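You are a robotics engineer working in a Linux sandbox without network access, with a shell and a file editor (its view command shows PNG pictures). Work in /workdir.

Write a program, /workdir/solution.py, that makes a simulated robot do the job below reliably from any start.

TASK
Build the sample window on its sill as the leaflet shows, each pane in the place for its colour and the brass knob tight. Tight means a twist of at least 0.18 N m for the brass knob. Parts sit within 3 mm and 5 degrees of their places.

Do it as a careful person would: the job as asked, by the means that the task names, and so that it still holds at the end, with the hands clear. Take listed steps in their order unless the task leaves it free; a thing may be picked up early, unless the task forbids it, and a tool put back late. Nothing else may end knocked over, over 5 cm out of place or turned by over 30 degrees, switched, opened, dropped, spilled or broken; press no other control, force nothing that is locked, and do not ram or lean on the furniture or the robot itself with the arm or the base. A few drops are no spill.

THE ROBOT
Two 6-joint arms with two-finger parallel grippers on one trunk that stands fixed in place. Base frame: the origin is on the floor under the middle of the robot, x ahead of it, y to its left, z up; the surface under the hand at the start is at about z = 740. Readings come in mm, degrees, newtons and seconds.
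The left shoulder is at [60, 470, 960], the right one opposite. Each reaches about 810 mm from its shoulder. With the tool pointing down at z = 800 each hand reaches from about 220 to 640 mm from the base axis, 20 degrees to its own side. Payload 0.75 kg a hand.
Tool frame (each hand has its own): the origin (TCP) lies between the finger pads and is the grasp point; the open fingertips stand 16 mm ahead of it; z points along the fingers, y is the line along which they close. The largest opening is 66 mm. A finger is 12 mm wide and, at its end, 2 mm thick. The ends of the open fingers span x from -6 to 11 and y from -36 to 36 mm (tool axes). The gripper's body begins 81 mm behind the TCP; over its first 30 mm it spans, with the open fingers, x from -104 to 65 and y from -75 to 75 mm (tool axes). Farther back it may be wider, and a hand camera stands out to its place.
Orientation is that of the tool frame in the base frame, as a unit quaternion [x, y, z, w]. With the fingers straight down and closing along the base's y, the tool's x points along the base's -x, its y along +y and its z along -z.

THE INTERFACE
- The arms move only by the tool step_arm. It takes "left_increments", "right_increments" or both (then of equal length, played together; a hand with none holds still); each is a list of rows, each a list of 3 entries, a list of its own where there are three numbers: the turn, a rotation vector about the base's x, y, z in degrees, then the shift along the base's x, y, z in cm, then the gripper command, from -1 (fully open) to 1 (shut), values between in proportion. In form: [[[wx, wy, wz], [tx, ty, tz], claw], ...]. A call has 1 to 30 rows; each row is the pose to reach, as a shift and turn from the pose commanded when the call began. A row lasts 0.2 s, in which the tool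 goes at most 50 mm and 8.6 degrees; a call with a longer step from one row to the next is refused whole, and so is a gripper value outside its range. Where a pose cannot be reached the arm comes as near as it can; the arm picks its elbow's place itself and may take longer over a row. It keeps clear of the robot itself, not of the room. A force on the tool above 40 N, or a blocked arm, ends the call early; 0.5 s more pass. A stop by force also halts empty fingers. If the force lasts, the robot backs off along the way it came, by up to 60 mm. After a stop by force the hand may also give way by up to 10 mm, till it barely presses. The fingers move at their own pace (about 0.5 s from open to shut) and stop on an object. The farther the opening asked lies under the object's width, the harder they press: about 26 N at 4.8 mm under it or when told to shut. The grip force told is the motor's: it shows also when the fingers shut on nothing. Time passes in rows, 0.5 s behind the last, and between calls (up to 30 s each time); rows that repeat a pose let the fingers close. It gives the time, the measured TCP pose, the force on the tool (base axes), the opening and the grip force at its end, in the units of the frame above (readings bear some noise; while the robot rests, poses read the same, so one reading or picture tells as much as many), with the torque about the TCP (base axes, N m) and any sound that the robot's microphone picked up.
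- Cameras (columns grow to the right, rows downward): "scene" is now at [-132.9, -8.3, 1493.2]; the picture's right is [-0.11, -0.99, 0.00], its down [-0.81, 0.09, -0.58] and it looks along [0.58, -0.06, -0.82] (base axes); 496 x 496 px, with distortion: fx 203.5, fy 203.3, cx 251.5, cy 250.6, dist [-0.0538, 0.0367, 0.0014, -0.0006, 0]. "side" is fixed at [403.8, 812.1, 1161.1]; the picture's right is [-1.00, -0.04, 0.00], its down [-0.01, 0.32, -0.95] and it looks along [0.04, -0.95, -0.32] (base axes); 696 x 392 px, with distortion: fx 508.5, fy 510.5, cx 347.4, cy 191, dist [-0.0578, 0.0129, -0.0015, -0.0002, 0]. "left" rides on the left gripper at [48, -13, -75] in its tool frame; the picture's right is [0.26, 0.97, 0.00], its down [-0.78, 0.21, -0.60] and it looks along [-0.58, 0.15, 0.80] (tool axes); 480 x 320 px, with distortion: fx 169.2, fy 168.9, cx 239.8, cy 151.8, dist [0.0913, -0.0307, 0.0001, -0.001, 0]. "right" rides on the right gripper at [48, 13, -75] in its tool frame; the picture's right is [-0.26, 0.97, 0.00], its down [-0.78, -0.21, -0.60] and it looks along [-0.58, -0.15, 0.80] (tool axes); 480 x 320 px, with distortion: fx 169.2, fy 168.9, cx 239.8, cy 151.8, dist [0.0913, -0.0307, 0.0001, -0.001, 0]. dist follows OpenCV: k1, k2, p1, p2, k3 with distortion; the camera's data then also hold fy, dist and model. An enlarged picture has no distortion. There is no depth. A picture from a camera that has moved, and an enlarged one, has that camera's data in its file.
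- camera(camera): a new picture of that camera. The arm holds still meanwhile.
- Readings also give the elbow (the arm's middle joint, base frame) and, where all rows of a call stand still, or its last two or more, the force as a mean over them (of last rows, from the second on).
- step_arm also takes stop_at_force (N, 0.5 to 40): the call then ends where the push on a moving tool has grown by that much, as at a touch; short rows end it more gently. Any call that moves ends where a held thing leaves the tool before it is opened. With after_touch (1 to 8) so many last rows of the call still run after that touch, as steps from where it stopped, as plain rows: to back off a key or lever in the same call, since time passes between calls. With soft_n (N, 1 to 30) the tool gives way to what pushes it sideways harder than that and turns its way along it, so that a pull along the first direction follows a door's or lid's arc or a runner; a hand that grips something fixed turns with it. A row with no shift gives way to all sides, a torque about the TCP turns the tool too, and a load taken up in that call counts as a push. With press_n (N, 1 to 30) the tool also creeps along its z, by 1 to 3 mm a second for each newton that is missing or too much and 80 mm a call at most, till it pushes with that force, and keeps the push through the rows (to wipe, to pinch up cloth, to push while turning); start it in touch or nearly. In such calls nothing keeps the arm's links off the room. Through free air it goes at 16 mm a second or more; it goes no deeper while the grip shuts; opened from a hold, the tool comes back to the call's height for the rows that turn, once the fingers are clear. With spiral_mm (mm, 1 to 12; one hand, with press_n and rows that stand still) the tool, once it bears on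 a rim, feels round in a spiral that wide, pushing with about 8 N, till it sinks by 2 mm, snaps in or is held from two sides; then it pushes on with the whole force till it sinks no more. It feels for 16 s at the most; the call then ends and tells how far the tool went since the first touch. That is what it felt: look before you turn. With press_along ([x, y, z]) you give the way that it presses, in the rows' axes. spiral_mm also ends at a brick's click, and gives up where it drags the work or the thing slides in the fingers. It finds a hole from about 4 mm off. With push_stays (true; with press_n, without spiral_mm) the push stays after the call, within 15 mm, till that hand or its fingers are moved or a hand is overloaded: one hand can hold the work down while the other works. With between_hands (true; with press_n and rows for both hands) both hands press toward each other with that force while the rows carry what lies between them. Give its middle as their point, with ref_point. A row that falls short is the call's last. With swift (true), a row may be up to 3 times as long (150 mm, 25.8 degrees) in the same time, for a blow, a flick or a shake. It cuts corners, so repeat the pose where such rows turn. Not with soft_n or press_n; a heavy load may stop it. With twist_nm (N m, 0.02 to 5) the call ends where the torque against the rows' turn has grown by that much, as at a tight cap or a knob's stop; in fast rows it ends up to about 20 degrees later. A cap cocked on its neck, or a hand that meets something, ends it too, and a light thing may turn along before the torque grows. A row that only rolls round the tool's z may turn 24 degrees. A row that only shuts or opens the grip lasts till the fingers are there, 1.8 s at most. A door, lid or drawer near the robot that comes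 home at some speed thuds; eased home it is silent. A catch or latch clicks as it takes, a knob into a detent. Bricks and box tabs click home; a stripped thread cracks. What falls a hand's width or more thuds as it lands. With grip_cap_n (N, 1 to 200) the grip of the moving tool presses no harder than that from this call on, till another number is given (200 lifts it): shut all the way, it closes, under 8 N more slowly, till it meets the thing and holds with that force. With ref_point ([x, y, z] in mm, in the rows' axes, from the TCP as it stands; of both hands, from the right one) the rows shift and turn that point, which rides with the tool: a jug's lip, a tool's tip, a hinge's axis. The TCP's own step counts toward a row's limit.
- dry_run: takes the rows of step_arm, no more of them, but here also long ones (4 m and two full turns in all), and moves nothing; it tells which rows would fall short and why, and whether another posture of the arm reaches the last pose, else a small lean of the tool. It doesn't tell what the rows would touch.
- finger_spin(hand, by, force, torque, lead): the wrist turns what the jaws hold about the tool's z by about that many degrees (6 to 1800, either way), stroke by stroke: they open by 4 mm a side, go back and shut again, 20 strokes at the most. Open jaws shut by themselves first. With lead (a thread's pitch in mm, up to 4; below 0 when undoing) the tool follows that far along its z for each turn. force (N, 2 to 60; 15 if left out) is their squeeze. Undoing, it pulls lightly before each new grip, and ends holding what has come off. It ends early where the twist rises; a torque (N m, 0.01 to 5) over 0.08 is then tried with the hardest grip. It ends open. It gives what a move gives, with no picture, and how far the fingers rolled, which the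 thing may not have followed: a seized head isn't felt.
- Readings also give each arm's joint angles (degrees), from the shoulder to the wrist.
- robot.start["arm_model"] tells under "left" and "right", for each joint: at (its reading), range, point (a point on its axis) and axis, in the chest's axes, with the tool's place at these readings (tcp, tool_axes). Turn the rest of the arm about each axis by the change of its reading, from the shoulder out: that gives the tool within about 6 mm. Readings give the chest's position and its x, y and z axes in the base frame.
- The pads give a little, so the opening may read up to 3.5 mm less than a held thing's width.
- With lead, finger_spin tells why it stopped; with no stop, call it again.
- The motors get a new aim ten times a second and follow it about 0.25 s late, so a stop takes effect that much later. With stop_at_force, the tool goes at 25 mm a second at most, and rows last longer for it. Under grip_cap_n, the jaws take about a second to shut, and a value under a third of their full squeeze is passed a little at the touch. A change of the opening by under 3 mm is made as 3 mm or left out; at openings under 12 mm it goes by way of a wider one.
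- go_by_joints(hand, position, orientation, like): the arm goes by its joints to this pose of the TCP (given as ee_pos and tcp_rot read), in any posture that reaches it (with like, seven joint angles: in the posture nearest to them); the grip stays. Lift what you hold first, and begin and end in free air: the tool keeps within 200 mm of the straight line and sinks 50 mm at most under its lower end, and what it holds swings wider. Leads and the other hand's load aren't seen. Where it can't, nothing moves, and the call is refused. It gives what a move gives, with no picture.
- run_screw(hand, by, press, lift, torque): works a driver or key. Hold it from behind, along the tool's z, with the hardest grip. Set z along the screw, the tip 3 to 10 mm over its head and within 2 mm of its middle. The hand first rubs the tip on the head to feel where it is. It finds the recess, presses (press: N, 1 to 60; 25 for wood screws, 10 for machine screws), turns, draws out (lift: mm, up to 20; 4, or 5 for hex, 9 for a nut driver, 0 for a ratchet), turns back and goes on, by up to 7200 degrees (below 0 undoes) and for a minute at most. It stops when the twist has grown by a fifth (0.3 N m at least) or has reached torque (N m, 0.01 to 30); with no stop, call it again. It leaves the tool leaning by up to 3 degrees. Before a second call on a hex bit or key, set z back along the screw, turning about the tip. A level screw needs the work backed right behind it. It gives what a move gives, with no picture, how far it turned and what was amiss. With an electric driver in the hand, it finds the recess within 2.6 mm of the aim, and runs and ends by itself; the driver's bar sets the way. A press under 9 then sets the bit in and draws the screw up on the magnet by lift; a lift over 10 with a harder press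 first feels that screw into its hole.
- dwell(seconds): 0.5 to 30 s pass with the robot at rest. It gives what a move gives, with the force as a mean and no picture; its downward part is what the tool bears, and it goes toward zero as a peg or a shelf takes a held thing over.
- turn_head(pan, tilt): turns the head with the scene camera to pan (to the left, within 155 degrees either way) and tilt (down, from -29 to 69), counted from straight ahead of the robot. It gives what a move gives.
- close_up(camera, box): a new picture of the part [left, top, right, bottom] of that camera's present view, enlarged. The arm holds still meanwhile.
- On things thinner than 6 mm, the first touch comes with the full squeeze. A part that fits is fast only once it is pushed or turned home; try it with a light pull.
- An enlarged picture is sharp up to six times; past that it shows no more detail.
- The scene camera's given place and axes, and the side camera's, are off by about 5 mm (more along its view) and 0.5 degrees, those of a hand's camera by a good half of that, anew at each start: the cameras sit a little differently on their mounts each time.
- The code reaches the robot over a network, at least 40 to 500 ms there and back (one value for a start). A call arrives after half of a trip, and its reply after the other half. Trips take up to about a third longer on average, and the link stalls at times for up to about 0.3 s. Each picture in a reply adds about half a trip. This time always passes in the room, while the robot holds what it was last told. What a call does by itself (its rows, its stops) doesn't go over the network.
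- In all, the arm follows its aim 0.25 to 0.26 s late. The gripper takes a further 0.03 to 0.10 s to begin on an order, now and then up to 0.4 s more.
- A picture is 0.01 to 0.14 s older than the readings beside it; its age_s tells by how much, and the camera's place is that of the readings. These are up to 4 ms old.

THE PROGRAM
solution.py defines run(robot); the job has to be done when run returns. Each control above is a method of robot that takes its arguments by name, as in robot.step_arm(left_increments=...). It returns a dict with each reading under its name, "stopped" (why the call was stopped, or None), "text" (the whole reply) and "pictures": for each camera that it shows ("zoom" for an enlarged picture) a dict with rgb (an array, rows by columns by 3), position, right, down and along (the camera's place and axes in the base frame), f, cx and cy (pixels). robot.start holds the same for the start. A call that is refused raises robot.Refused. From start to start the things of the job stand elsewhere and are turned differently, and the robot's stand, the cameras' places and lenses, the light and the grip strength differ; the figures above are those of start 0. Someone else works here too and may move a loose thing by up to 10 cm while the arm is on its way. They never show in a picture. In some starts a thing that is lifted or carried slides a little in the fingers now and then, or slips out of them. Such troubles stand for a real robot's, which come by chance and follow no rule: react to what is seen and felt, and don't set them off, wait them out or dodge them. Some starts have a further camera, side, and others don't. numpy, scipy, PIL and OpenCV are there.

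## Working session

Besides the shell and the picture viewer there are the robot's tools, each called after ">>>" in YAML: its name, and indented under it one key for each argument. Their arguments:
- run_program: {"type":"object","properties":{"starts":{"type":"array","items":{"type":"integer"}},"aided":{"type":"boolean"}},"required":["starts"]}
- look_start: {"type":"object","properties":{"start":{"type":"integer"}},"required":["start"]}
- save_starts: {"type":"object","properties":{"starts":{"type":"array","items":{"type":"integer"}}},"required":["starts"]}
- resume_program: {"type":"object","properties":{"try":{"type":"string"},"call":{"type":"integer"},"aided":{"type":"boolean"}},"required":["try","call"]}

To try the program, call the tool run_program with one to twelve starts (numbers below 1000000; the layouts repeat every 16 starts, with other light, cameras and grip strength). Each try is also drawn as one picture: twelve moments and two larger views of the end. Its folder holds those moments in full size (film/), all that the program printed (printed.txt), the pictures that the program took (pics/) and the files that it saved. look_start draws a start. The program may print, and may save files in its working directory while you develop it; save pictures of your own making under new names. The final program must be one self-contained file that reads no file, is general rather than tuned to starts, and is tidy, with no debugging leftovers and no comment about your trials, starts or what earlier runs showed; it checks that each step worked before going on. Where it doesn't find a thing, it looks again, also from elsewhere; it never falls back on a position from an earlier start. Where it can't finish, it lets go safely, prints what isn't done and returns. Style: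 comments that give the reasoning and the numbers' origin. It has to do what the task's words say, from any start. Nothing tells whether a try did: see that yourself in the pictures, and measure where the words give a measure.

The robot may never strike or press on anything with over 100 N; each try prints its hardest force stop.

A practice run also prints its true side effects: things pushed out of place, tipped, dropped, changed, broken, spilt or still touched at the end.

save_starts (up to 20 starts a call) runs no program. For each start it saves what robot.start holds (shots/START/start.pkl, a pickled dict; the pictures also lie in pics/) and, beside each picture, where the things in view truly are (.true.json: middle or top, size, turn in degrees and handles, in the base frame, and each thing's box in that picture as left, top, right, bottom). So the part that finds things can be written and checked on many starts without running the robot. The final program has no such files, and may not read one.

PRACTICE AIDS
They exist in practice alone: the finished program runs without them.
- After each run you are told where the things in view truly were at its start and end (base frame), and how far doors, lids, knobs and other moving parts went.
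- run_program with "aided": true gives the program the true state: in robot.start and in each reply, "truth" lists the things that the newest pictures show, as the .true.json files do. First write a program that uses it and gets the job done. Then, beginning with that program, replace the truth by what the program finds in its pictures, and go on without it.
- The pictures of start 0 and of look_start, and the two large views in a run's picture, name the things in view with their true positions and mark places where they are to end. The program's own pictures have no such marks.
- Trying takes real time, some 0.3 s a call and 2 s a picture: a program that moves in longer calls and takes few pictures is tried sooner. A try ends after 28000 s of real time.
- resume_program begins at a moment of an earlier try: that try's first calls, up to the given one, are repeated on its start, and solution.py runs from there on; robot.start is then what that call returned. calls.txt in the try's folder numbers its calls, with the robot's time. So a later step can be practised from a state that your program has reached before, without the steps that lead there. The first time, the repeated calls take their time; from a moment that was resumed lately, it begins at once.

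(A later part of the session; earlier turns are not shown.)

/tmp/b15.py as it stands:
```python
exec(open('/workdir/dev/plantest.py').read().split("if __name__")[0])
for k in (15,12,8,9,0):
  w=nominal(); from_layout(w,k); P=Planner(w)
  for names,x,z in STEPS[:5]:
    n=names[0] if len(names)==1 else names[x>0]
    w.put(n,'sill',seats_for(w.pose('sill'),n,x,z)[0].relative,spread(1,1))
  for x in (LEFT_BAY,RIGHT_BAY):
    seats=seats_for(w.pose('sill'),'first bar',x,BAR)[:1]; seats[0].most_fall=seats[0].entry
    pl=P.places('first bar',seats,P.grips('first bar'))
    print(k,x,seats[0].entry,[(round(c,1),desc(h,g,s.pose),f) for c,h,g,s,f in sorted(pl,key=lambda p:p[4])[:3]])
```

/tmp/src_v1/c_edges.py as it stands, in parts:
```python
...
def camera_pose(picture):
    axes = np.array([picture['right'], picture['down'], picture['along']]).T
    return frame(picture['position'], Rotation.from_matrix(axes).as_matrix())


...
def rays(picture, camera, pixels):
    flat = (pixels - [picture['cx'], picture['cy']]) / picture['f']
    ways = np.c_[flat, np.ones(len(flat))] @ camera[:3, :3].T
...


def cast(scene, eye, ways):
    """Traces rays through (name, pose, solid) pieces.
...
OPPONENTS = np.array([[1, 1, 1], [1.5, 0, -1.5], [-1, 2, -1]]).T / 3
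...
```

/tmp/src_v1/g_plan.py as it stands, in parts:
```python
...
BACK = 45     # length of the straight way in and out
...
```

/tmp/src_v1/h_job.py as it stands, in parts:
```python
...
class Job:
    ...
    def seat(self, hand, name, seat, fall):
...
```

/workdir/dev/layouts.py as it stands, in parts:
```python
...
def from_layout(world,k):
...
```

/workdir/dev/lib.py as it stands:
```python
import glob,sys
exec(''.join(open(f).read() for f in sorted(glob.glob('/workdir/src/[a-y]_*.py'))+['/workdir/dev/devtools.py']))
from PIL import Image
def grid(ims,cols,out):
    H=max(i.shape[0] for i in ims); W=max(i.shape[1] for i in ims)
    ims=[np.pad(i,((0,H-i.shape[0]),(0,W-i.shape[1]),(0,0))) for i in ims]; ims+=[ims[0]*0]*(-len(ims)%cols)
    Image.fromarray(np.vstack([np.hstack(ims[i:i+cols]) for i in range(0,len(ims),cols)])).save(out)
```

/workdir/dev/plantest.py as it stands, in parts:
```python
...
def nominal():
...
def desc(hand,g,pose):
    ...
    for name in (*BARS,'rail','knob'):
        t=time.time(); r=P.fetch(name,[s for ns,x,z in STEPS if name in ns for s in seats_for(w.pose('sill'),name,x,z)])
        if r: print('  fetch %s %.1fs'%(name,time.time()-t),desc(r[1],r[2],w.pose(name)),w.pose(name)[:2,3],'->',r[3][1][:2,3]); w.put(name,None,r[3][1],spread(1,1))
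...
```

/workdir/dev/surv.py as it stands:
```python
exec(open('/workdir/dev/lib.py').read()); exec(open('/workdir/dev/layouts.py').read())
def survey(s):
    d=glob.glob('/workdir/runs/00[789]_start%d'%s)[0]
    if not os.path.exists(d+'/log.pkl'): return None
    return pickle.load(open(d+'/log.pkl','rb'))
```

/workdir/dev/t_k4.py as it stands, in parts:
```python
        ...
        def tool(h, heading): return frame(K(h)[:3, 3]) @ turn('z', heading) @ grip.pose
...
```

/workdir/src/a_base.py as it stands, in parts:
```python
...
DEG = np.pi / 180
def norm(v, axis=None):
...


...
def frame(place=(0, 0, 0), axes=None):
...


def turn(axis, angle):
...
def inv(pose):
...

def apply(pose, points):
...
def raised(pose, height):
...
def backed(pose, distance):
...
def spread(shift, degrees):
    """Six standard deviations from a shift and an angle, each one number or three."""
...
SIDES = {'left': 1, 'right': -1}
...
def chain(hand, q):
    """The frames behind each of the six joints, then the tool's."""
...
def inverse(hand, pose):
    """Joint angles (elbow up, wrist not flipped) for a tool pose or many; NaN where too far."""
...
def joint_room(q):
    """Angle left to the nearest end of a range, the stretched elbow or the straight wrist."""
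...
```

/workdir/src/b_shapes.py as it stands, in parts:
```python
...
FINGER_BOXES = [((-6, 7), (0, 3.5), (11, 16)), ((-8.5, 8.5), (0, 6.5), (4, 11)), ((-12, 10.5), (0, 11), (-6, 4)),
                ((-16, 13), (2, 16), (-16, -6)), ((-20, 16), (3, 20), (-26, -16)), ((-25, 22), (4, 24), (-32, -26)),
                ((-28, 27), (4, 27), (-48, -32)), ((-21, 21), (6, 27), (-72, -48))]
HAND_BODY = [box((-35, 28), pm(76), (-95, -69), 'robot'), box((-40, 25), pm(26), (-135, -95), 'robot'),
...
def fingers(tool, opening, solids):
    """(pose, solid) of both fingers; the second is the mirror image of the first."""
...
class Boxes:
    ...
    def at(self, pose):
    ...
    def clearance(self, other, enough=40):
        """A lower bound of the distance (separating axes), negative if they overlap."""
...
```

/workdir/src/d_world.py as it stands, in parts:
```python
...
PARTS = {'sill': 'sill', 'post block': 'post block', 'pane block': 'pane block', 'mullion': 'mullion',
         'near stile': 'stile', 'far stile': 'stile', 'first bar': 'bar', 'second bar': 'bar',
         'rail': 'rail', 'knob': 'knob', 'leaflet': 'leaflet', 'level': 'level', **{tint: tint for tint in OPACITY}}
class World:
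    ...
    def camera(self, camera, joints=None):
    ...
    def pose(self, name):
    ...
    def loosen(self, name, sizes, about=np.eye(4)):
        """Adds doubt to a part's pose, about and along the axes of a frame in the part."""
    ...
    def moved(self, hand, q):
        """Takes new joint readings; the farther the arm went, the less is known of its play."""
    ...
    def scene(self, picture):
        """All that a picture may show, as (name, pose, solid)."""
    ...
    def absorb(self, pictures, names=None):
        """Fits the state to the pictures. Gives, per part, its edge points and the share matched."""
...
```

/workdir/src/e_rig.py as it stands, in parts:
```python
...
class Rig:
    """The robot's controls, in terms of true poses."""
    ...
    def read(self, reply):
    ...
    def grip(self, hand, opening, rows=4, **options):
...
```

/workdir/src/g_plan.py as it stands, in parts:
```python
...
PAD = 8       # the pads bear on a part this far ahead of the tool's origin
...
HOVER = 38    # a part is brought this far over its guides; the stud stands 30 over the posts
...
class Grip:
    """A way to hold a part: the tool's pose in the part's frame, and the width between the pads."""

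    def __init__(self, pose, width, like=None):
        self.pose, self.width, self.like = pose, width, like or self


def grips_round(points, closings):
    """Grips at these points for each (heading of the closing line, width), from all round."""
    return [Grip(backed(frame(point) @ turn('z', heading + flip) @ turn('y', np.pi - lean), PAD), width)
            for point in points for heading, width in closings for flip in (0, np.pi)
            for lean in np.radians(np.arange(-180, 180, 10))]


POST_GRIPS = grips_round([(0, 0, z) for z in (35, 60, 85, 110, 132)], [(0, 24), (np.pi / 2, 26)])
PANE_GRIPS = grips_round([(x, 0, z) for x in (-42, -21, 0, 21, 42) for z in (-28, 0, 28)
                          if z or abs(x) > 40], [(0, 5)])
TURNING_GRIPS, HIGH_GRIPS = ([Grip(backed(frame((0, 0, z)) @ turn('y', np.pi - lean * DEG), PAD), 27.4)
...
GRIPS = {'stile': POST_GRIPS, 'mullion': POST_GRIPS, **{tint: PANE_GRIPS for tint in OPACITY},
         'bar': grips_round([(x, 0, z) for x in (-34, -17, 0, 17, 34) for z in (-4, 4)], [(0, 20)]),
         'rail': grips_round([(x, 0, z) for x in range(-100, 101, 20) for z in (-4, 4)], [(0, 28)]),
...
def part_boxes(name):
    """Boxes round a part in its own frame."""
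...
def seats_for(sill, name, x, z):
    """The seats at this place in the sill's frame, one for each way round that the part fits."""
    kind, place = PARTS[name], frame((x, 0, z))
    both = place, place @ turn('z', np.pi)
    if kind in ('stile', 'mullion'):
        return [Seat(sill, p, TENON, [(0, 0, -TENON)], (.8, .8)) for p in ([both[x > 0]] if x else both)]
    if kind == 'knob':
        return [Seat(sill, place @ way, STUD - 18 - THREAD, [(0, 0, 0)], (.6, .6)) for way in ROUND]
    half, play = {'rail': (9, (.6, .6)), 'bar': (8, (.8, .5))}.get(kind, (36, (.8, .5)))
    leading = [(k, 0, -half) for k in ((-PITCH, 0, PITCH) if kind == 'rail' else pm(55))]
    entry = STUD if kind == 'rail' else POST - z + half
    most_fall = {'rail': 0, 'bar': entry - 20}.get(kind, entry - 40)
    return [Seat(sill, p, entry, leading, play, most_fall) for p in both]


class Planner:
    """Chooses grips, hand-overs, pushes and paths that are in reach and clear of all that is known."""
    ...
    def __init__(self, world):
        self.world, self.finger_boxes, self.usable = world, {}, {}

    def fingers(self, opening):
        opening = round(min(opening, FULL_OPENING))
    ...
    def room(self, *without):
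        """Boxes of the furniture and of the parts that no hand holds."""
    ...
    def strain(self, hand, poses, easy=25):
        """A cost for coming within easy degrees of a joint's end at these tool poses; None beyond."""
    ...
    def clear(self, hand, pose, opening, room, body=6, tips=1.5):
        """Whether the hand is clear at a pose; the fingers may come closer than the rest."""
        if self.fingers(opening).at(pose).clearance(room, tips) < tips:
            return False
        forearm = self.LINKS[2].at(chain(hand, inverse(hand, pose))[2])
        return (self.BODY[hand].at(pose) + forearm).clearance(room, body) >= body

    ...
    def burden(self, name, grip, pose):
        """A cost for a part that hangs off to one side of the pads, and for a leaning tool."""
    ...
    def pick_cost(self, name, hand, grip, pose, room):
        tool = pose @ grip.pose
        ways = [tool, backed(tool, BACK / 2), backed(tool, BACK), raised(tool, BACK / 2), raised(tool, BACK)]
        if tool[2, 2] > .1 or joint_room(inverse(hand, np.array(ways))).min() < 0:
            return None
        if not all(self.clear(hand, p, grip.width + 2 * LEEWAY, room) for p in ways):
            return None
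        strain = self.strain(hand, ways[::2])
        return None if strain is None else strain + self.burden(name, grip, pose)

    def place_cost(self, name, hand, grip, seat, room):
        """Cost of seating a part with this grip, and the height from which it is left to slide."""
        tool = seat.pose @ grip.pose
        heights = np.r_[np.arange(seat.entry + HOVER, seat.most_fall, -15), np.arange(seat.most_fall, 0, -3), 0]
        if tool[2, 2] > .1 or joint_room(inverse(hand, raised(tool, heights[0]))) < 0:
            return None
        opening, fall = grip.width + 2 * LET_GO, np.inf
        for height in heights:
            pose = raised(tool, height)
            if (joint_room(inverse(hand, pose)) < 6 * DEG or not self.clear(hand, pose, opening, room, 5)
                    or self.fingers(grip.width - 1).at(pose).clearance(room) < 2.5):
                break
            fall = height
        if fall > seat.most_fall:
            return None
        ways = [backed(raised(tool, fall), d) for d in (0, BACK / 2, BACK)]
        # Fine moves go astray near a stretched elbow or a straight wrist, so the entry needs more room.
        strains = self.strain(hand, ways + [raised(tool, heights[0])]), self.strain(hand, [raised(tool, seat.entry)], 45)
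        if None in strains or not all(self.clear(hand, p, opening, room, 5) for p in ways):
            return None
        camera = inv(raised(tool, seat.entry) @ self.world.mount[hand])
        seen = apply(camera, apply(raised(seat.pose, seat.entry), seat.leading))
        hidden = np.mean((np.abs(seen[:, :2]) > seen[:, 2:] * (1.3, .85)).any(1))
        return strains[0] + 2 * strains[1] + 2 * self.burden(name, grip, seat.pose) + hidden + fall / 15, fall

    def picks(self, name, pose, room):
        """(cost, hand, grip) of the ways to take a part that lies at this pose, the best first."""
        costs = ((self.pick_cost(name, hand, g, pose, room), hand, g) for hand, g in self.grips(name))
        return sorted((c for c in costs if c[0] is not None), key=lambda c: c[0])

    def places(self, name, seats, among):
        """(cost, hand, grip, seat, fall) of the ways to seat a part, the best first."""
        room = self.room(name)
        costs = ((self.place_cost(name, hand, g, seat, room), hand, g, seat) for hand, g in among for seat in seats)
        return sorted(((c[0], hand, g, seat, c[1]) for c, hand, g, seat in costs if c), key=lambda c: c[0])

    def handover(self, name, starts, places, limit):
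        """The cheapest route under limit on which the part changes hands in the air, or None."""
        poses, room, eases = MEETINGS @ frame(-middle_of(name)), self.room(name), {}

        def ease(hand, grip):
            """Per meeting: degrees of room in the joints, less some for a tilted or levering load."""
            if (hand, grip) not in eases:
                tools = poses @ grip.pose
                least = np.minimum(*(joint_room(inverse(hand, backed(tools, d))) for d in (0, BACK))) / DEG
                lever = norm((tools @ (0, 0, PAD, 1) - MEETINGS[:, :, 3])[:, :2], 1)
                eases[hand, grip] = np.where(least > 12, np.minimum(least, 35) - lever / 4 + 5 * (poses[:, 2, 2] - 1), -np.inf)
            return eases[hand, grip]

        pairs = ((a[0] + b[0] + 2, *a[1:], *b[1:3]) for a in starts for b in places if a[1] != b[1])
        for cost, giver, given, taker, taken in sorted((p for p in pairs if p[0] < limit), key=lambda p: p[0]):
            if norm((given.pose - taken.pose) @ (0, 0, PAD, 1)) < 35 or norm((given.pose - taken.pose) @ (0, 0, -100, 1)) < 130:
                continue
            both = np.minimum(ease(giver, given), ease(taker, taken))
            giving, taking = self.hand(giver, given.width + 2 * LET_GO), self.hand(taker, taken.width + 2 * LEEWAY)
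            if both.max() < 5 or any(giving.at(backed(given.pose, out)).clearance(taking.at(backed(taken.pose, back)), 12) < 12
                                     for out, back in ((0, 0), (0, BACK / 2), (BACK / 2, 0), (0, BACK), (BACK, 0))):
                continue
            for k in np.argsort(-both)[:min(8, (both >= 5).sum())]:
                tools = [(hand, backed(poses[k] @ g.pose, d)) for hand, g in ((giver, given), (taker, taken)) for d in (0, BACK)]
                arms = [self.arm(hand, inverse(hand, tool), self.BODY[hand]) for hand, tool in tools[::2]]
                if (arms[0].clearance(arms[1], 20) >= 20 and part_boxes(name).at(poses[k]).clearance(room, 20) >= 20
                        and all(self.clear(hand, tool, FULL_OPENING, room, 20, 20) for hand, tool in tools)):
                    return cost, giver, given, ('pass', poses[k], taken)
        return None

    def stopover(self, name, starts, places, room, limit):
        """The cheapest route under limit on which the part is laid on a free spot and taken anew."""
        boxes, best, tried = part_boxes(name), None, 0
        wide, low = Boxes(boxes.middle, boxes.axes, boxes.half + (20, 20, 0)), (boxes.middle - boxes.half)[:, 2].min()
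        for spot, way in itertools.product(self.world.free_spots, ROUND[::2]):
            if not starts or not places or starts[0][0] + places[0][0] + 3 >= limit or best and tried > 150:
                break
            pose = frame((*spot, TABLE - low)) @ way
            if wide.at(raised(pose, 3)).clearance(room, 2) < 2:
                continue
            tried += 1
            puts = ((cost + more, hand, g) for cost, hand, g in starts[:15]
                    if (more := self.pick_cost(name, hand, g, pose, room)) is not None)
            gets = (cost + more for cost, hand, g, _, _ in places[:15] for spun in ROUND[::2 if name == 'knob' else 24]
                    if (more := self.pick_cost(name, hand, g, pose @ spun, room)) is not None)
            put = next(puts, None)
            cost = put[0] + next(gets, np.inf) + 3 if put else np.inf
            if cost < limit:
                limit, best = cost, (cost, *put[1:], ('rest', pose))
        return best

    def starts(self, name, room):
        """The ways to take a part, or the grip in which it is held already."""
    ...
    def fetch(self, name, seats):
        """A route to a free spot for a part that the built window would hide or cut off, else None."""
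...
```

```bash
cd /workdir && python3 - <<'E'
p='src/g_plan.py'; s=open(p).read()
s=s.replace('''    """A way to hold a part: the tool's pose in the part's frame, and the width between the pads."""
''','''    """A way to hold a part: the tool's pose in the part's frame, and the width between the pads.

    like: the grip that it amounts to once shut, since the part is round or turns between the pads.
    """
''')
s=s.replace('''def grips_round(points, closings):''','''def grips_round(points, closings, step=10):''')
s=s.replace('''np.arange(-180, 180, 10))]
''','''np.arange(-180, 180, step))]


def skewed(grip, degrees):
    """A grip askew to a part on the table, which turns square as the fingers (25 mm across) shut."""
    point, angle = apply(grip.pose, (0, 0, PAD)), degrees * DEG
    width = grip.width / np.cos(angle) + 25 * np.tan(abs(angle))
    return Grip(frame(point) @ turn('z', angle) @ frame(-point) @ grip.pose, width, grip)
''')
s=s.replace("for z in (-4, 4)], [(0, 20)]),","for z in (-6, 6)], [(0, 20)], 5),")
s=s.replace("""{'rail': 0, 'bar': entry - 20}""","""{'rail': 0, 'bar': entry - 8}""")
s=s.replace("""np.arange(seat.entry + HOVER, seat.most_fall, -15), np.arange(seat.most_fall, 0, -3), 0]""","""np.arange(seat.entry + HOVER, seat.most_fall, -15), np.arange(seat.most_fall, 0, -2), 0]""")
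s=s.replace('''        costs = ((self.pick_cost(name, hand, g, pose, room), hand, g) for hand, g in self.grips(name))
        return sorted((c for c in costs if c[0] is not None), key=lambda c: c[0])
''','''        for skews in ((0,), (-15, 15), (-30, 30))[:3 if PARTS[name] in ('bar', 'rail') else 1]:
            grips = [(hand, skewed(g, skew) if skew else g) for skew in skews for hand, g in self.grips(name)]
            costs = ((self.pick_cost(name, hand, g, pose, room), hand, g) for hand, g in grips)
            found = sorted((c for c in costs if c[0] is not None), key=lambda c: c[0])
            if found:
                break
        return found
''')
s=s.replace('''        strain = self.strain(hand, ways[::2])
        return None if strain is None else strain + self.burden(name, grip, pose)
''','''        strain = self.strain(hand, ways[::2])
        if strain is None or grip.like is not grip and part_boxes(name).at(raised(tool, 3) @ inv(grip.like.pose)).clearance(room) < 2:
            return None
        return strain + self.burden(name, grip, pose)
''')
s=s.replace('''            if norm((given.pose - taken.pose) @ (0, 0, PAD, 1)) < 35''','''            taken_first, given = given, given.like
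            if norm((given.pose - taken.pose) @ (0, 0, PAD, 1)) < 35''')
s=s.replace("return cost, giver, given, ('pass', poses[k], taken)","return cost, giver, taken_first, ('pass', poses[k], taken)")
s=s.replace("self.pick_cost(name, hand, g, pose, room)) is not None)\n            gets","self.pick_cost(name, hand, g.like, pose, room)) is not None)\n            gets")
open(p,'w').write(s)
E
grep -n "taken_first\|g.like" src/g_plan.py; cat > /tmp/b2.py <<'E'
exec(open('/workdir/dev/plantest.py').read().split("if __name__")[0])
for k in (6,9):
  w=nominal(); from_layout(w,k); P=Planner(w); t=time.time()
  p=P.picks('first bar',w.pose('first bar'),P.room('first bar')); print(k,time.time()-t,len(p),[(round(c,1),desc(h,g,w.pose('first bar'))) for c,h,g in p[:4]])
E
python3 /tmp/b2.py; python3 /tmp/b15.py | sed 's/np.float64//g'
```

```text
241:            taken_first, given = given, given.like
254:                    return cost, giver, taken_first, ('pass', poses[k], taken)
269:                    if (more := self.pick_cost(name, hand, g.like, pose, room)) is not None)
292:        places = self.places(name, seats, [(hand, g) for hand, g in self.grips(name) if g.like is g]) if starts else []
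294:        first = {(hand, g.like): (cost, g) for cost, hand, g in starts[::-1]}
309:        places = self.places(name, seats, [(hand, g) for hand, g in self.grips(name) if g.like is g])
6 0.43300771713256836 4 [(np.float64(1.3), 'L w20 at(34,6) tilt 40 az -102 camup'), (np.float64(1.3), 'L w20 at(34,6) tilt 40 az -102 camdn'), (np.float64(1.3), 'L w20 at(34,6) tilt 35 az -102 camup'), (np.float64(1.5), 'L w20 at(34,6) tilt 45 az -102 camdn')]
9 0.8762519359588623 0 []
15 -62.0 82.5 [((7.1), 'L w20 at(-17,6) tilt 45 az -90 camdn', (64.5)), ((7.1), 'L w20 at(0,6) tilt 50 az -90 camdn', (66.5)), ((7.2), 'L w20 at(-17,6) tilt 50 az -90 camdn', (66.5))]
15 62.0 82.5 [((7.4), 'R w20 at(-17,6) tilt 45 az 90 camup', (58.5)), ((6.6), 'R w20 at(17,6) tilt 40 az 90 camdn', (60.5)), ((6.4), 'R w20 at(0,6) tilt 45 az 90 camdn', (62.5))]
12 -62.0 82.5 [((5.5), 'L w20 at(0,6) tilt 35 az -90 camdn', (50.5)), ((5.7), 'L w20 at(0,6) tilt 35 az -90 camup', (52.5)), ((6.2), 'L w20 at(17,6) tilt 40 az -90 camup', (52.5))]
12 62.0 82.5 [((8.1), 'R w20 at(17,6) tilt 50 az 90 camdn', (66.5)), ((8.2), 'R w20 at(17,6) tilt 55 az 90 camdn', (70.5)), ((8.2), 'R w20 at(0,6) tilt 55 az 90 camdn', (70.5))]
8 -62.0 82.5 [((8.9), 'L w20 at(-17,6) tilt 55 az -90 camdn', (70.5)), ((9.1), 'L w20 at(-17,6) tilt 60 az -90 camdn', (74.5)), ((9.2), 'R w20 at(17,6) tilt 60 az 90 camdn', (74.5))]
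8 62.0 82.5 [((5.0), 'R w20 at(0,6) tilt 30 az 90 camdn', (44.5)), ((5.2), 'R w20 at(0,6) tilt 30 az 90 camup', (46.5)), ((5.6), 'R w20 at(-17,6) tilt 35 az 90 camup', (46.5))]
9 -62.0 82.5 [((5.2), 'R w20 at(17,6) tilt 25 az 90 camdn', (50.5)), ((4.9), 'R w20 at(0,6) tilt 30 az 90 camdn', (52.5)), ((5.1), 'R w20 at(0,6) tilt 30 az 90 camup', (54.5))]
9 62.0 82.5 [((1.4), 'R w20 at(17,6) tilt 0 az -90 cam', (0.0)), ((0.6), 'R w20 at(0,6) tilt 10 az 90 camup', (4.5)), ((1.9), 'R w20 at(17,-6) tilt 0 az -90 cam', (8.5))]
0 -62.0 82.5 [((5.0), 'L w20 at(17,6) tilt 30 az -90 camup', (34.5)), ((4.3), 'L w20 at(0,6) tilt 30 az -90 camdn', (44.5)), ((7.0), 'L w20 at(34,6) tilt 35 az -90 camup', (44.5))]
0 62.0 82.5 [((4.1), 'R w20 at(-17,6) tilt 25 az 90 camup', (22.5)), ((3.4), 'R w20 at(0,6) tilt 25 az 90 camdn', (34.5)), ((4.0), 'R w20 at(-17,6) tilt 30 az 90 camup', (34.5))]
```

```bash
cd /workdir && cat > /tmp/b2.py <<'E'
exec(open('/workdir/dev/plantest.py').read().split("if __name__")[0])
w=nominal(); from_layout(w,9); P=Planner(w); name='first bar'; room=P.room(name); pose=w.pose(name); out=[]
for skew in (-60,-45,-30,-15,0,15,30,45,60):
  for hand,g0 in P.grips(name):
    g=skewed(g0,skew); tool=pose@g.pose
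    ways=np.array([tool,backed(tool,BACK),raised(tool,BACK)]); q=inverse(hand,ways); jr=joint_room(q).min()/DEG
    if jr<0 or tool[2,2]>0: continue
    f=P.fingers(g.width+16).at(tool).clearance(room,20); b=(P.BODY[hand].at(tool)+P.LINKS[2].at(chain(hand,q[0])[2])).clearance(room,20)
    pc=part_boxes(name).at(raised(tool,3)@inv(g0.pose)).clearance(room)
    out.append((round(min(f-1.5,b-6,jr-4,pc-2),1),skew,desc(hand,g,pose),round(jr),round(f,1),round(b,1),round(pc,1)))
for o in sorted(out,reverse=True)[:15]: print(*o)
E
python3 /tmp/b2.py
```

```text
0.5 -45 R w53 at(-17,6) tilt 30 az 53 camdn 4 2.2 17.5 3.0
0.5 -60 R w83 at(0,6) tilt 30 az 38 camdn 5 2.4 17.5 3.0
-0.2 -30 R w37 at(-34,6) tilt 35 az 68 camdn 4 1.3 8.9 3.0
-0.4 -60 R w83 at(-17,6) tilt 30 az 38 camdn 7 2.4 17.5 1.6
-0.6 -60 R w83 at(-17,6) tilt 30 az 38 camup 4 0.9 10.3 1.6
-1.8 -30 R w37 at(-17,6) tilt 35 az 68 camdn 2 -0.2 8.9 3.0
-1.8 -45 R w53 at(0,6) tilt 30 az 53 camdn 2 -0.0 17.5 3.0
-1.9 -45 R w53 at(-17,6) tilt 30 az 53 camup 4 -0.4 10.3 3.0
-1.9 -60 R w83 at(-17,6) tilt 25 az 38 camup 2 4.2 20 1.6
-1.9 -60 R w83 at(-17,6) tilt 25 az 38 camdn 2 3.8 20 1.6
-2.2 -60 R w83 at(17,6) tilt 30 az 38 camdn 2 2.0 17.5 -0.0
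-2.3 -45 R w53 at(-17,6) tilt 35 az 53 camdn 7 -0.8 8.9 3.0
-2.3 -60 R w83 at(17,6) tilt 35 az 38 camdn 6 -0.8 8.9 -0.0
-2.3 -60 R w83 at(0,6) tilt 35 az 38 camdn 8 -0.8 8.9 3.0
-2.3 -60 R w83 at(-17,6) tilt 35 az 38 camdn 10 -0.8 8.9 1.6
```

```bash
cd /workdir && python3 - <<'E'
p='src/b_shapes.py'; s=open(p).read()
s=s.replace("""((-25, 22), (4, 24), (-32, -26)),
                ((-28, 27), (4, 27), (-48, -32)), ((-21, 21), (6, 27), (-72, -48))]""","""((-24, 20), (4, 23), (-30, -26)),
                ((-27, 24), (4, 25), (-34, -30)), ((-28, 26), (4, 27), (-48, -34)), ((-21, 21), (6, 27), (-72, -48))]""")
open(p,'w').write(s)
p='src/g_plan.py'; s=open(p).read()
s=s.replace('''    """A grip askew to a part on the table, which turns square as the fingers (25 mm across) shut."""
    point, angle = apply(grip.pose, (0, 0, PAD)), degrees * DEG
    width = grip.width / np.cos(angle) + 25 * np.tan(abs(angle))
    return Grip(frame(point) @ turn('z', angle) @ frame(-point) @ grip.pose, width, grip)
''','''    """A shallow grip askew to a lying part, which turns square as the fingers (16 mm across) shut."""
    point, angle = apply(grip.pose, (0, 0, PAD)), degrees * DEG
    width = grip.width / np.cos(angle) + 16 * np.tan(abs(angle))
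    return Grip(raised(frame(point) @ turn('z', angle) @ frame(-point) @ grip.pose, 3), width, grip)
''')
s=s.replace("for skews in ((0,), (-15, 15), (-30, 30))[:3 if PARTS[name] in ('bar', 'rail') else 1]:","for skews in ((0,), (-15, 15), (-30, 30), (-45, 45))[:4 if PARTS[name] in ('bar', 'rail') else 1]:")
open(p,'w').write(s)
E
python3 /tmp/b2.py
```

```text
1.9 -45 R w44 at(-17,9) tilt 35 az 53 camdn 8 3.4 11.9 6.0
1.8 -60 R w67 at(0,9) tilt 35 az 38 camdn 8 3.3 11.9 6.0
0.8 -45 R w44 at(-17,9) tilt 30 az 53 camup 5 2.9 13.3 6.0
0.8 -45 R w44 at(-17,9) tilt 30 az 53 camdn 5 5.5 20 6.0
0.8 -60 R w67 at(0,9) tilt 30 az 38 camdn 5 5.4 20 6.0
0.6 -60 R w67 at(-17,9) tilt 35 az 38 camdn 10 3.4 11.9 2.6
0.6 -60 R w67 at(-17,9) tilt 30 az 38 camdn 7 6.4 20 2.6
0.3 -30 R w32 at(-34,9) tilt 35 az 68 camdn 4 4.4 11.9 6.0
0.2 -45 R w44 at(0,9) tilt 35 az 53 camdn 6 1.7 11.9 6.0
-0.1 -60 R w67 at(-17,9) tilt 30 az 38 camup 4 4.2 13.3 2.6
-1.3 -45 R w44 at(-34,9) tilt 35 az 53 camdn 9 3.4 11.9 0.7
-1.3 -45 R w44 at(-34,9) tilt 30 az 53 camup 7 4.4 13.3 0.7
-1.3 -45 R w44 at(-34,9) tilt 30 az 53 camdn 7 6.4 20 0.7
-1.4 -30 R w32 at(-17,9) tilt 35 az 68 camdn 3 4.4 11.9 6.0
-1.5 -45 R w44 at(0,9) tilt 30 az 53 camup 3 0.6 13.3 6.0
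```

```bash
cd /workdir && python3 - <<'E'
p='src/g_plan.py'; s=open(p).read()
a=s.index('\n\ndef skewed'); b=s.index('\n\nPOST_GRIPS')
s=s[:a]+s[b:]
s=s.replace("like: the grip that it amounts to once shut, since the part is round or turns between the pads.","like: the grip that it amounts to, if the part is round.")
s=s.replace("for z in (-6, 6)], [(0, 20)], 5),","for z in (-6, 8)], [(0, 20)], 5),")
a=s.index('        for skews in (('); b=s.index('\n    def places(')
s=s[:a]+'''        costs = ((self.pick_cost(name, hand, g, pose, room), hand, g) for hand, g in self.grips(name))
        return sorted((c for c in costs if c[0] is not None), key=lambda c: c[0])

    def swivel(self, name):
        """For a lying part that no square grip reaches: hand, skew grip, and how that turns the part."""
        pose, room, found = self.world.pose(name), self.room(name), []
        for skew, (hand, grip) in itertools.product(np.radians([-15, 15, -30, 30, -45, 45]), self.grips(name)):
            point = apply(grip.pose, (0, 0, PAD))
            spin = frame(point) @ turn('z', skew) @ frame(-point)
            askew = Grip(spin @ grip.pose, grip.width / np.cos(skew) + 16 * np.tan(abs(skew)))  # pads: 16 mm across
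            cost = self.pick_cost(name, hand, askew, pose, room)
            if cost is not None and part_boxes(name).at(raised(pose @ spin, 3)).clearance(room) >= 2:
                found.append((cost - abs(skew), hand, askew, spin))
        return min(found, key=lambda f: f[0])[1:] if found else None
'''+s[b:]
s=s.replace('''        if strain is None or grip.like is not grip and part_boxes(name).at(raised(tool, 3) @ inv(grip.like.pose)).clearance(room) < 2:
            return None
        return strain + self.burden(name, grip, pose)
''','''        return None if strain is None else strain + self.burden(name, grip, pose)
''')
s=s.replace("            taken_first, given = given, given.like\n","").replace("giver, taken_first, ('pass'","giver, given, ('pass'")
s=s.replace("self.pick_cost(name, hand, g.like, pose, room)","self.pick_cost(name, hand, g, pose, room)")
s=s.replace('''        self.world, self.finger_boxes, self.usable = world, {}, {}
''','''        self.world, self.finger_boxes, self.usable = world, {}, {}
        self.dare = 0  # the boxes round the fingers are up to 4 mm too large: used up where nothing else goes
''')
s=s.replace("clearance(room, tips) < tips:","clearance(room, tips) < tips - self.dare:")
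open(p,'w').write(s)
p='dev/plantest.py'; s=open(p).read()
s=s.replace('''        t=time.time(); r=P.fetch(''','''        if name!='knob' and not P.starts(name,P.room(name)):
            r=P.swivel(name); print('  swivel',name,r and desc(r[0],r[1],w.pose(name)))
            if r: w.relative[name]=w.relative[name]@r[2]
        t=time.time(); r=P.fetch(''')
open(p,'w').write(s)
E
(python3 dev/plantest.py 6 8 > /tmp/pa.txt 2>&1 &) ; python3 dev/plantest.py 9 12 15 > /tmp/pb.txt 2>&1; cat /tmp/pa.txt /tmp/pb.txt | grep -E 'layout|NO ROUTE|swivel|fetch|bar|Error|Trace' | cut -c1-220
```

```text
layout 6 (425, 90)
  fetch knob 12.8s L w27 at(0,20) tilt 25 az -45 camdn [551.  77.] -> [240. 220.]
  second bar 36.3s c4.1  pick R w20 at(0,8) tilt 0 az 23 cam | rest [ 270. -100.] pick L w20 at(0,8) tilt 10 az -60 camup | seat L w20 at(0,8) tilt 10 az -90 camup fall 2 q3 81 q5 69
  first bar  22.4s c7.9  pick L w20 at(34,8) tilt 40 az -102 camdn | pass(up 0.4) | seat R w20 at(-17,8) tilt 25 az 90 camup fall 52 q3 55 q5 66
layout 8 (575, -60)
  fetch knob 3.7s R w27 at(0,20) tilt 35 az 30 camdn [ 677. -183.] -> [ 450. -220.]
  second bar  5.5s c11.8  pick R w20 at(34,8) tilt 10 az 78 camup | pass(up 0.9) | seat L w20 at(-17,8) tilt 55 az -90 camdn fall 68 q3 34 q5 65
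  first bar   3.8s c5.6  pick R w20 at(0,8) tilt 35 az 87 camdn | seat R w20 at(0,8) tilt 35 az 90 camdn fall 46 q3 43 q5 74
layout 9 (525, -110)
  swivel first bar R w44 at(-17,8) tilt 35 az 53 camdn
  fetch first bar 30.1s R w20 at(-17,8) tilt 35 az 53 camdn [641.6  -91.26] -> [330. -60.]
  first bar   7.9s c5.0  pick R w20 at(0,8) tilt 30 az 120 camdn | seat R w20 at(0,8) tilt 30 az 90 camdn fall 50 q3 42 q5 73
  second bar  9.2s c0.5  pick R w20 at(0,8) tilt 10 az 97 camup | seat R w20 at(0,8) tilt 10 az 90 camup fall 2 q3 54 q5 81
layout 12 (575, 40)
  first bar   7.9s c7.0  pick L w20 at(0,8) tilt 45 az -37 camdn | seat L w20 at(0,8) tilt 45 az -90 camdn fall 58 q3 49 q5 68
  second bar  3.2s c11.4  pick R w20 at(-34,8) tilt 45 az 24 camdn | seat R w20 at(-34,8) tilt 45 az 90 camdn fall 70 q3 35 q5 70
layout 15 (575, -10)
  first bar   5.3s c7.4  pick L w20 at(0,8) tilt 50 az -123 camdn | seat L w20 at(0,8) tilt 50 az -90 camdn fall 62 q3 40 q5 66
  second bar  2.7s c6.6  pick R w20 at(0,8) tilt 45 az 108 camdn | seat R w20 at(0,8) tilt 45 az 90 camdn fall 58 q3 41 q5 69
```

```bash
cd /workdir && cat > /tmp/tiles.py <<'E'
exec(open('/workdir/dev/surv.py').read())
ims=[]
for s in map(int,sys.argv[1:]):
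    L=survey(s); ims+=[p['rgb'] for p in L['extra'][1:4]]
    print([(p['rgb'].shape,round(p['f'])) for p in L['extra'][1:]])
grid(ims,3,'/tmp/a.png')
E
python3 /tmp/tiles.py 18 22 29
```

```text
[((496, 496, 3), 793), ((496, 496, 3), 850), ((496, 496, 3), 790), ((496, 496, 3), 837), ((320, 480, 3), 168), ((320, 480, 3), 314), ((320, 480, 3), 550), ((320, 480, 3), 168), ((320, 480, 3), 316), ((320, 480, 3), 550)]
[((496, 496, 3), 794), ((496, 496, 3), 846), ((496, 496, 3), 790), ((496, 496, 3), 832), ((320, 480, 3), 168), ((320, 480, 3), 312), ((320, 480, 3), 550), ((320, 480, 3), 168), ((320, 480, 3), 314), ((320, 480, 3), 556)]
[((496, 496, 3), 794), ((496, 496, 3), 853), ((496, 496, 3), 797), ((496, 496, 3), 839), ((320, 480, 3), 168), ((320, 480, 3), 312), ((320, 480, 3), 545), ((320, 480, 3), 168), ((320, 480, 3), 312), ((320, 480, 3), 550)]
```

View /tmp/a.png

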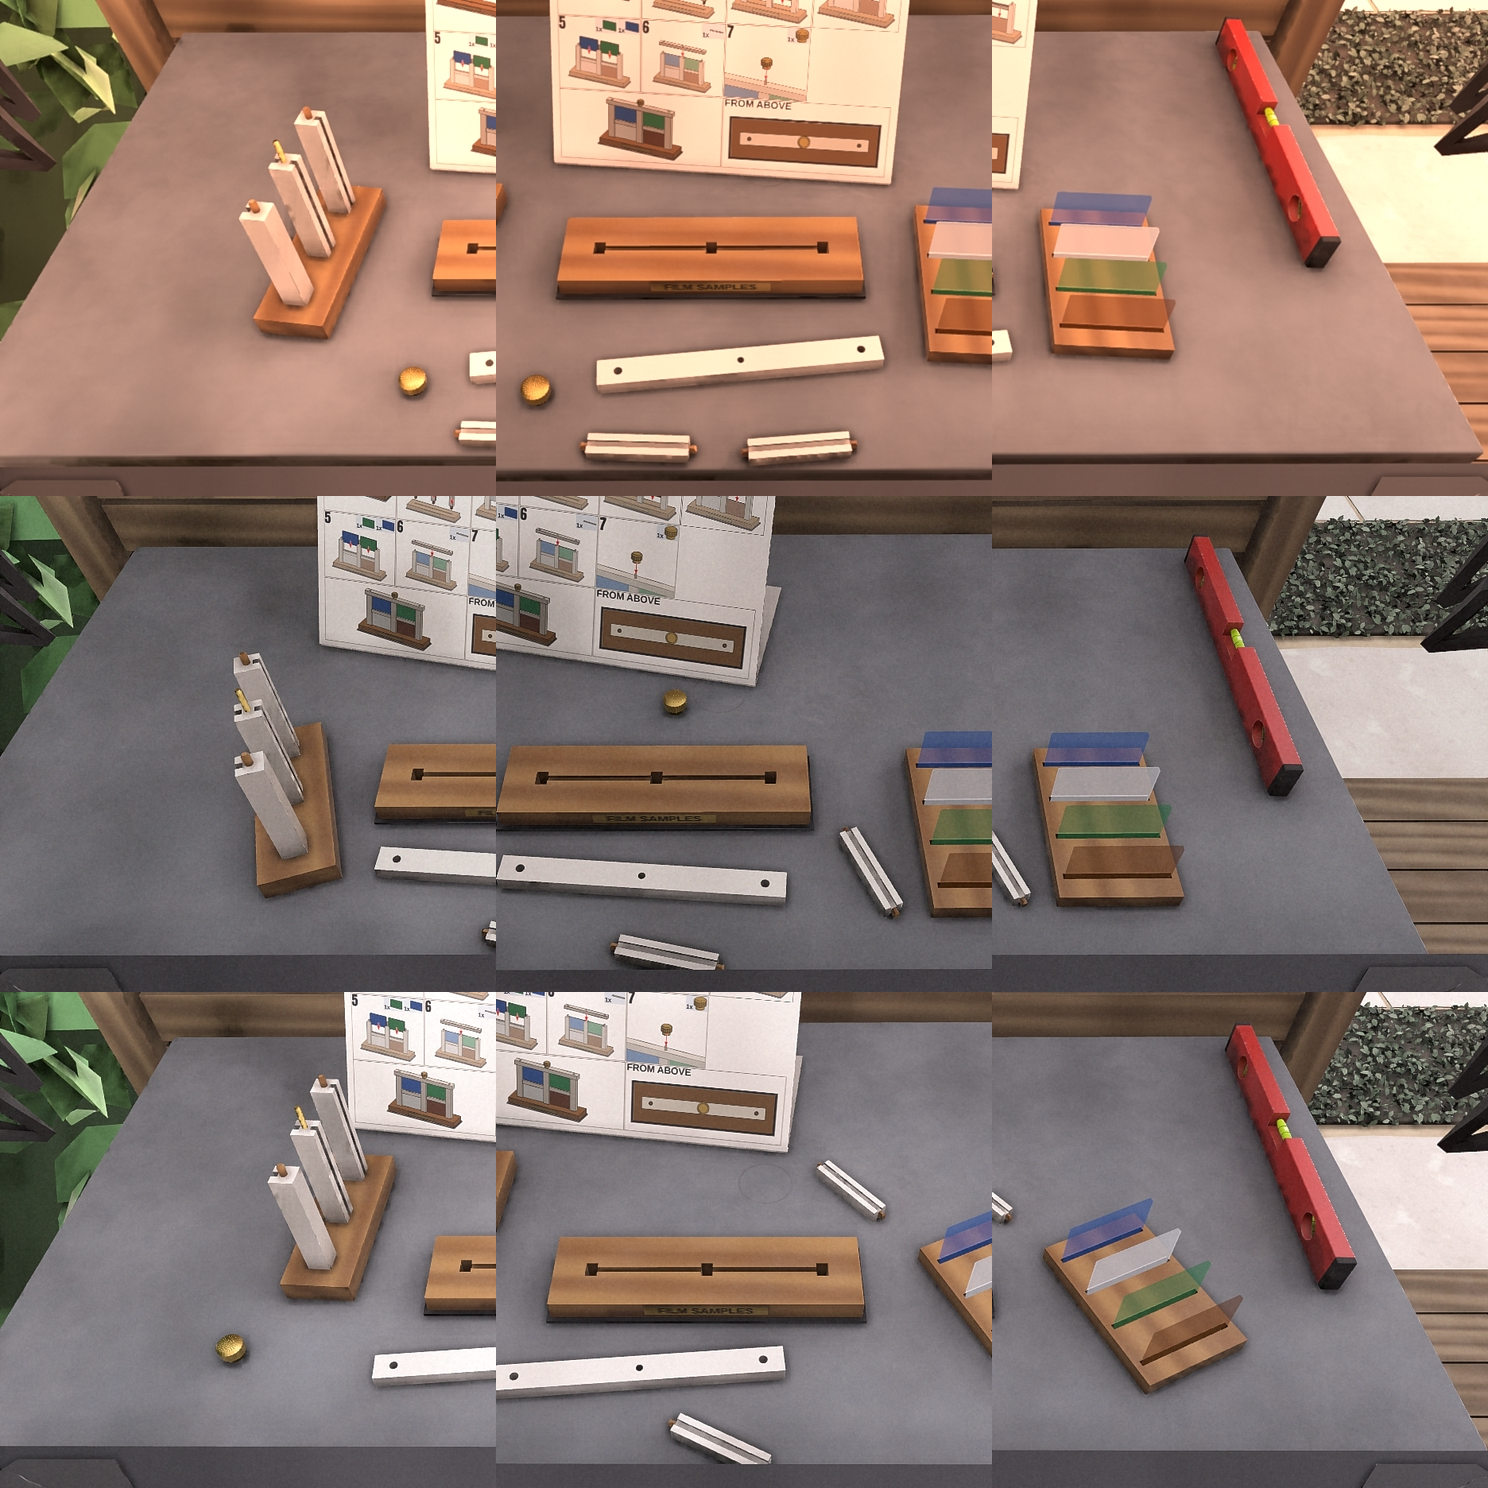

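```bash
cd /workdir && cat > dev/fitsurv.py <<'E'
exec(open('/workdir/dev/surv.py').read())
class Fake:
    def __init__(s,start): s.start=start
def rig_for(s):
    L=survey(s); rig=Rig(Fake(L['start'])); w=rig.world; ex=L['extra']; w.scene_camera=camera_pose(ex[0])
    for h in SIDES: w.moved(h,ex[1]['joints'][h])
    return rig,w,ex
SURVEYS=[16,17,18]+list(range(20,32))
E
cat > /tmp/tone.py <<'E'
exec(open('/workdir/dev/fitsurv.py').read())
stats={}
for s in SURVEYS:
    rig,w,ex=rig_for(s); from_layout(w,s); w.loosen('leaflet',spread((30,30,0),(0,0,8))); w.loosen('level',spread((10,10,0),(0,0,2)))
    out=w.absorb(ex[1:4],set(w.carrier)); print(s,' '.join('%s %.2f'%(k[:7],v[1]) for k,v in sorted(out.items())))
    for p in ex[1:4]:
        cam=w.camera('scene')[0]; sc=w.scene(p); px=np.mgrid[1:496:2,1:496:2].reshape(2,-1).T[:,::-1]
        d,pi,n,col,_=cast(sc,cam[:3,3],rays(p,cam,px)); st=np.array([('leaf' if nm=='leaflet' else x.stuff) for nm,_,x in sc]+['unknown'])[pi]
        pts=cam[:3,3]+rays(p,cam,px)*np.minimum(d,1e4)[:,None]
        log=np.log(cv2.blur(p['rgb'].astype(np.float32),(3,3))[px[:,1],px[:,0]]+6)@OPPONENTS
        tb=(st=='table')&(pts[:,0]>330)&(pts[:,0]<750)&(np.abs(pts[:,1])<500); log-=np.median(log[tb],0)
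        st[(st=='table')&~tb]='unknown'
        for k in set(st):
            for up in (0,1):
                m=(st==k)&((n[:,2]>.7)==up); m=ndimage.binary_erosion(m.reshape(248,248)).ravel()
                if m.sum()>8: stats.setdefault((k,up),[]).append(log[m][np.random.randint(m.sum(),size=100)])
for k in sorted(stats):
    a=np.vstack(stats[k]); q=np.percentile(a,[3,16,50,84,97],axis=0); print(str(k[0]).ljust(8),k[1],len(stats[k]),*q.T)
E
time python3 /tmp/tone.py
```

```text
16 blue 0.57 bronze 0.54 far sti 0.93 first b 0.88 frosted 0.69 green 0.68 knob 0.70 leaflet 0.74 level 0.58 mullion 0.81 near st 0.88 pane bl 0.81 post bl 0.70 rail 0.85 second  0.84 sill 0.78
17 blue 0.59 bronze 0.52 far sti 0.91 first b 0.91 frosted 0.89 green 0.74 knob 0.56 leaflet 0.37 level 0.60 mullion 0.75 near st 0.90 pane bl 0.74 post bl 0.85 rail 0.91 second  0.83 sill 0.74
18 blue 0.57 bronze 0.48 far sti 0.63 first b 0.54 frosted 0.75 green 0.56 knob 0.52 leaflet 0.57 level 0.54 mullion 0.57 near st 0.80 pane bl 0.75 post bl 0.85 rail 0.53 second  0.53 sill 0.67
20 blue 0.62 bronze 0.70 far sti 0.90 first b 0.83 frosted 0.63 green 0.52 knob 0.70 leaflet 0.26 level 0.59 mullion 0.79 near st 0.91 pane bl 0.75 post bl 0.82 rail 0.85 second  0.79 sill 0.82
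21 blue 0.69 bronze 0.79 far sti 0.64 first b 0.92 frosted 0.65 green 0.85 knob 0.66 leaflet 0.84 level 0.58 mullion 0.65 near st 0.91 pane bl 0.86 post bl 0.91 rail 0.88 second  0.82 sill 0.82
22 blue 0.62 bronze 0.70 far sti 0.92 first b 0.87 frosted 0.59 green 0.65 knob 0.71 leaflet 0.46 level 0.58 mullion 0.81 near st 0.91 pane bl 0.79 post bl 0.76 rail 0.87 second  0.77 sill 0.82
23 blue 0.56 bronze 0.61 far sti 0.95 first b 0.90 frosted 0.58 green 0.58 knob 0.56 leaflet 0.81 level 0.56 mullion 0.75 near st 0.93 pane bl 0.91 post bl 0.89 rail 0.87 second  0.85 sill 0.75
24 blue 0.96 bronze 0.78 far sti 0.61 first b 0.86 frosted 0.85 green 0.72 knob 0.62 leaflet 0.67 level 0.54 mullion 0.59 near st 0.88 pane bl 0.69 post bl 0.86 rail 0.81 second  0.88 sill 0.73
25 blue 0.59 bronze 0.64 far sti 0.73 first b 0.82 frosted 0.48 green 0.61 knob 0.68 leaflet 0.82 level 0.53 mullion 0.69 near st 0.91 pane bl 0.93 post bl 0.85 rail 0.82 second  0.80 sill 0.76
26 blue 0.64 bronze 0.64 far sti 0.92 first b 0.89 frosted 0.43 green 0.62 knob 0.72 leaflet 0.42 level 0.60 mullion 0.84 near st 0.91 pane bl 0.85 post bl 0.83 rail 0.87 second  0.86 sill 0.77
27 blue 0.57 bronze 0.60 far sti 0.65 first b 0.90 frosted 0.76 green 0.59 knob 0.64 leaflet 0.82 level 0.57 mullion 0.63 near st 0.91 pane bl 0.83 post bl 0.87 rail 0.88 second  0.79 sill 0.76
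28 blue 0.61 bronze 0.61 far sti 0.62 first b 0.90 frosted 0.58 green 0.59 knob 0.64 leaflet 0.82 level 0.59 mullion 0.54 near st 0.95 pane bl 0.90 post bl 0.93 rail 0.79 second  0.78 sill 0.73
29 blue 0.62 bronze 0.59 far sti 0.90 first b 0.88 frosted 0.66 green 0.58 knob 0.71 leaflet 0.46 level 0.58 mullion 0.72 near st 0.92 pane bl 0.88 post bl 0.90 rail 0.90 second  0.77 sill 0.83
30 blue 0.63 bronze 0.55 far sti 0.89 first b 0.87 frosted 0.64 green 0.77 knob 0.75 leaflet 0.65 level 0.56 mullion 0.80 near st 0.92 pane bl 0.81 post bl 0.80 rail 0.84 second  0.88 sill 0.80
31 blue 0.56 bronze 0.62 far sti 0.95 first b 0.82 frosted 0.66 green 0.59 knob 0.70 leaflet 0.88 level 0.56 mullion 0.79 near st 0.83 pane bl 0.88 post bl 0.82 rail 0.85 second  0.81 sill 0.77
blue     0 26 [-0.39 -0.22 -0.15 -0.07  0.01] [-0.29 -0.26 -0.23 -0.08 -0.04] [-0.11 -0.1  -0.06 -0.04 -0.03]
brass    0 28 [-0.96 -0.71 -0.47  0.33  0.41] [0.19 0.25 0.32 0.37 0.44] [0.09 0.1  0.11 0.13 0.16]
brass    1 20 [-0.59 -0.3   0.01  0.31  0.41] [0.21 0.31 0.37 0.42 0.45] [0.1  0.12 0.13 0.14 0.19]
bronze   0 23 [-1.09 -0.48 -0.35 -0.26 -0.2 ] [0.2  0.36 0.39 0.42 0.65] [-0.02  0.01  0.03  0.04  0.09]
bronze   1 1 [-0.39 -0.36 -0.32 -0.23 -0.22] [0.12 0.14 0.36 0.38 0.4 ] [-0.03 -0.02  0.01  0.03  0.03]
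finger   0 30 [-1.57 -1.29 -0.97 -0.63  0.26] [0.02 0.03 0.05 0.08 0.13] [-0.04 -0.01 -0.    0.05  0.19]
frosted  0 26 [0.24 0.27 0.33 0.38 0.42] [0.   0.02 0.03 0.03 0.04] [-0.    0.    0.    0.01  0.01]
green    0 25 [-0.7  -0.32 -0.22 -0.12 -0.08] [-0.04  0.1   0.16  0.19  0.21] [0.16 0.16 0.18 0.2  0.33]
green    1 1 [-0.27 -0.25 -0.21 -0.18 -0.14] [-0.06 -0.05  0.16  0.17  0.2 ] [0.14 0.16 0.16 0.18 0.18]
hole     1 28 [-1.63 -1.44 -1.18 -0.91 -0.57] [0.06 0.3  0.38 0.45 0.53] [-0.01  0.01  0.03  0.05  0.08]
leaf     0 39 [-0.49 -0.16  0.45  0.57  0.65] [-0.1   0.    0.04  0.12  0.31] [-0.01  0.01  0.01  0.02  0.09]
red      0 15 [-1.45 -1.08 -0.78 -0.67 -0.54] [0.04 0.33 0.47 0.54 0.6 ] [-0.35 -0.32 -0.27 -0.15  0.  ]
red      1 15 [-0.55 -0.31 -0.    0.09  0.13] [0.03 0.28 0.36 0.5  0.59] [-0.32 -0.27 -0.21 -0.16  0.08]
robot    0 29 [-1.49 -1.29 -0.89 -0.51  0.12] [0.02 0.03 0.05 0.07 0.11] [-0.02 -0.01  0.    0.06  0.21]
robot    1 45 [-1.07 -0.71 -0.47 -0.36  0.01] [-0.01 -0.    0.    0.1   0.19] [-0.02 -0.01 -0.01  0.01  0.03]
table    1 45 [-0.31 -0.1   0.    0.06  0.13] [-0.01 -0.   -0.    0.01  0.02] [-0.01 -0.   -0.    0.    0.01]
unknown  0 33 [-1.17 -0.89 -0.5   0.13  0.62] [0.01 0.04 0.07 0.21 0.23] [0.   0.02 0.06 0.21 0.28]
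unknown  1 45 [-1.04 -0.62 -0.05  0.07  0.54] [-0.01 -0.01  0.    0.16  0.23] [-0.01 -0.    0.    0.02  0.23]
white    0 43 [-0.54 -0.32 -0.1   0.23  0.36] [0.04 0.05 0.06 0.07 0.1 ] [-0.    0.    0.01  0.01  0.02]
white    1 44 [0.19 0.45 0.56 0.64 0.69] [-0.11 -0.    0.03  0.04  0.05] [0.01 0.01 0.02 0.02 0.09]
wood     0 45 [-1.11 -0.93 -0.71 -0.51 -0.31] [0.21 0.26 0.29 0.32 0.34] [-0.01  0.    0.02  0.03  0.07]
wood     1 45 [-0.29 -0.17 -0.07  0.03  0.1 ] [0.28 0.3  0.32 0.34 0.36] [0.01 0.02 0.03 0.04 0.05]
real	0m28.808s
user	0m53.189s
sys	0m0.503s
```

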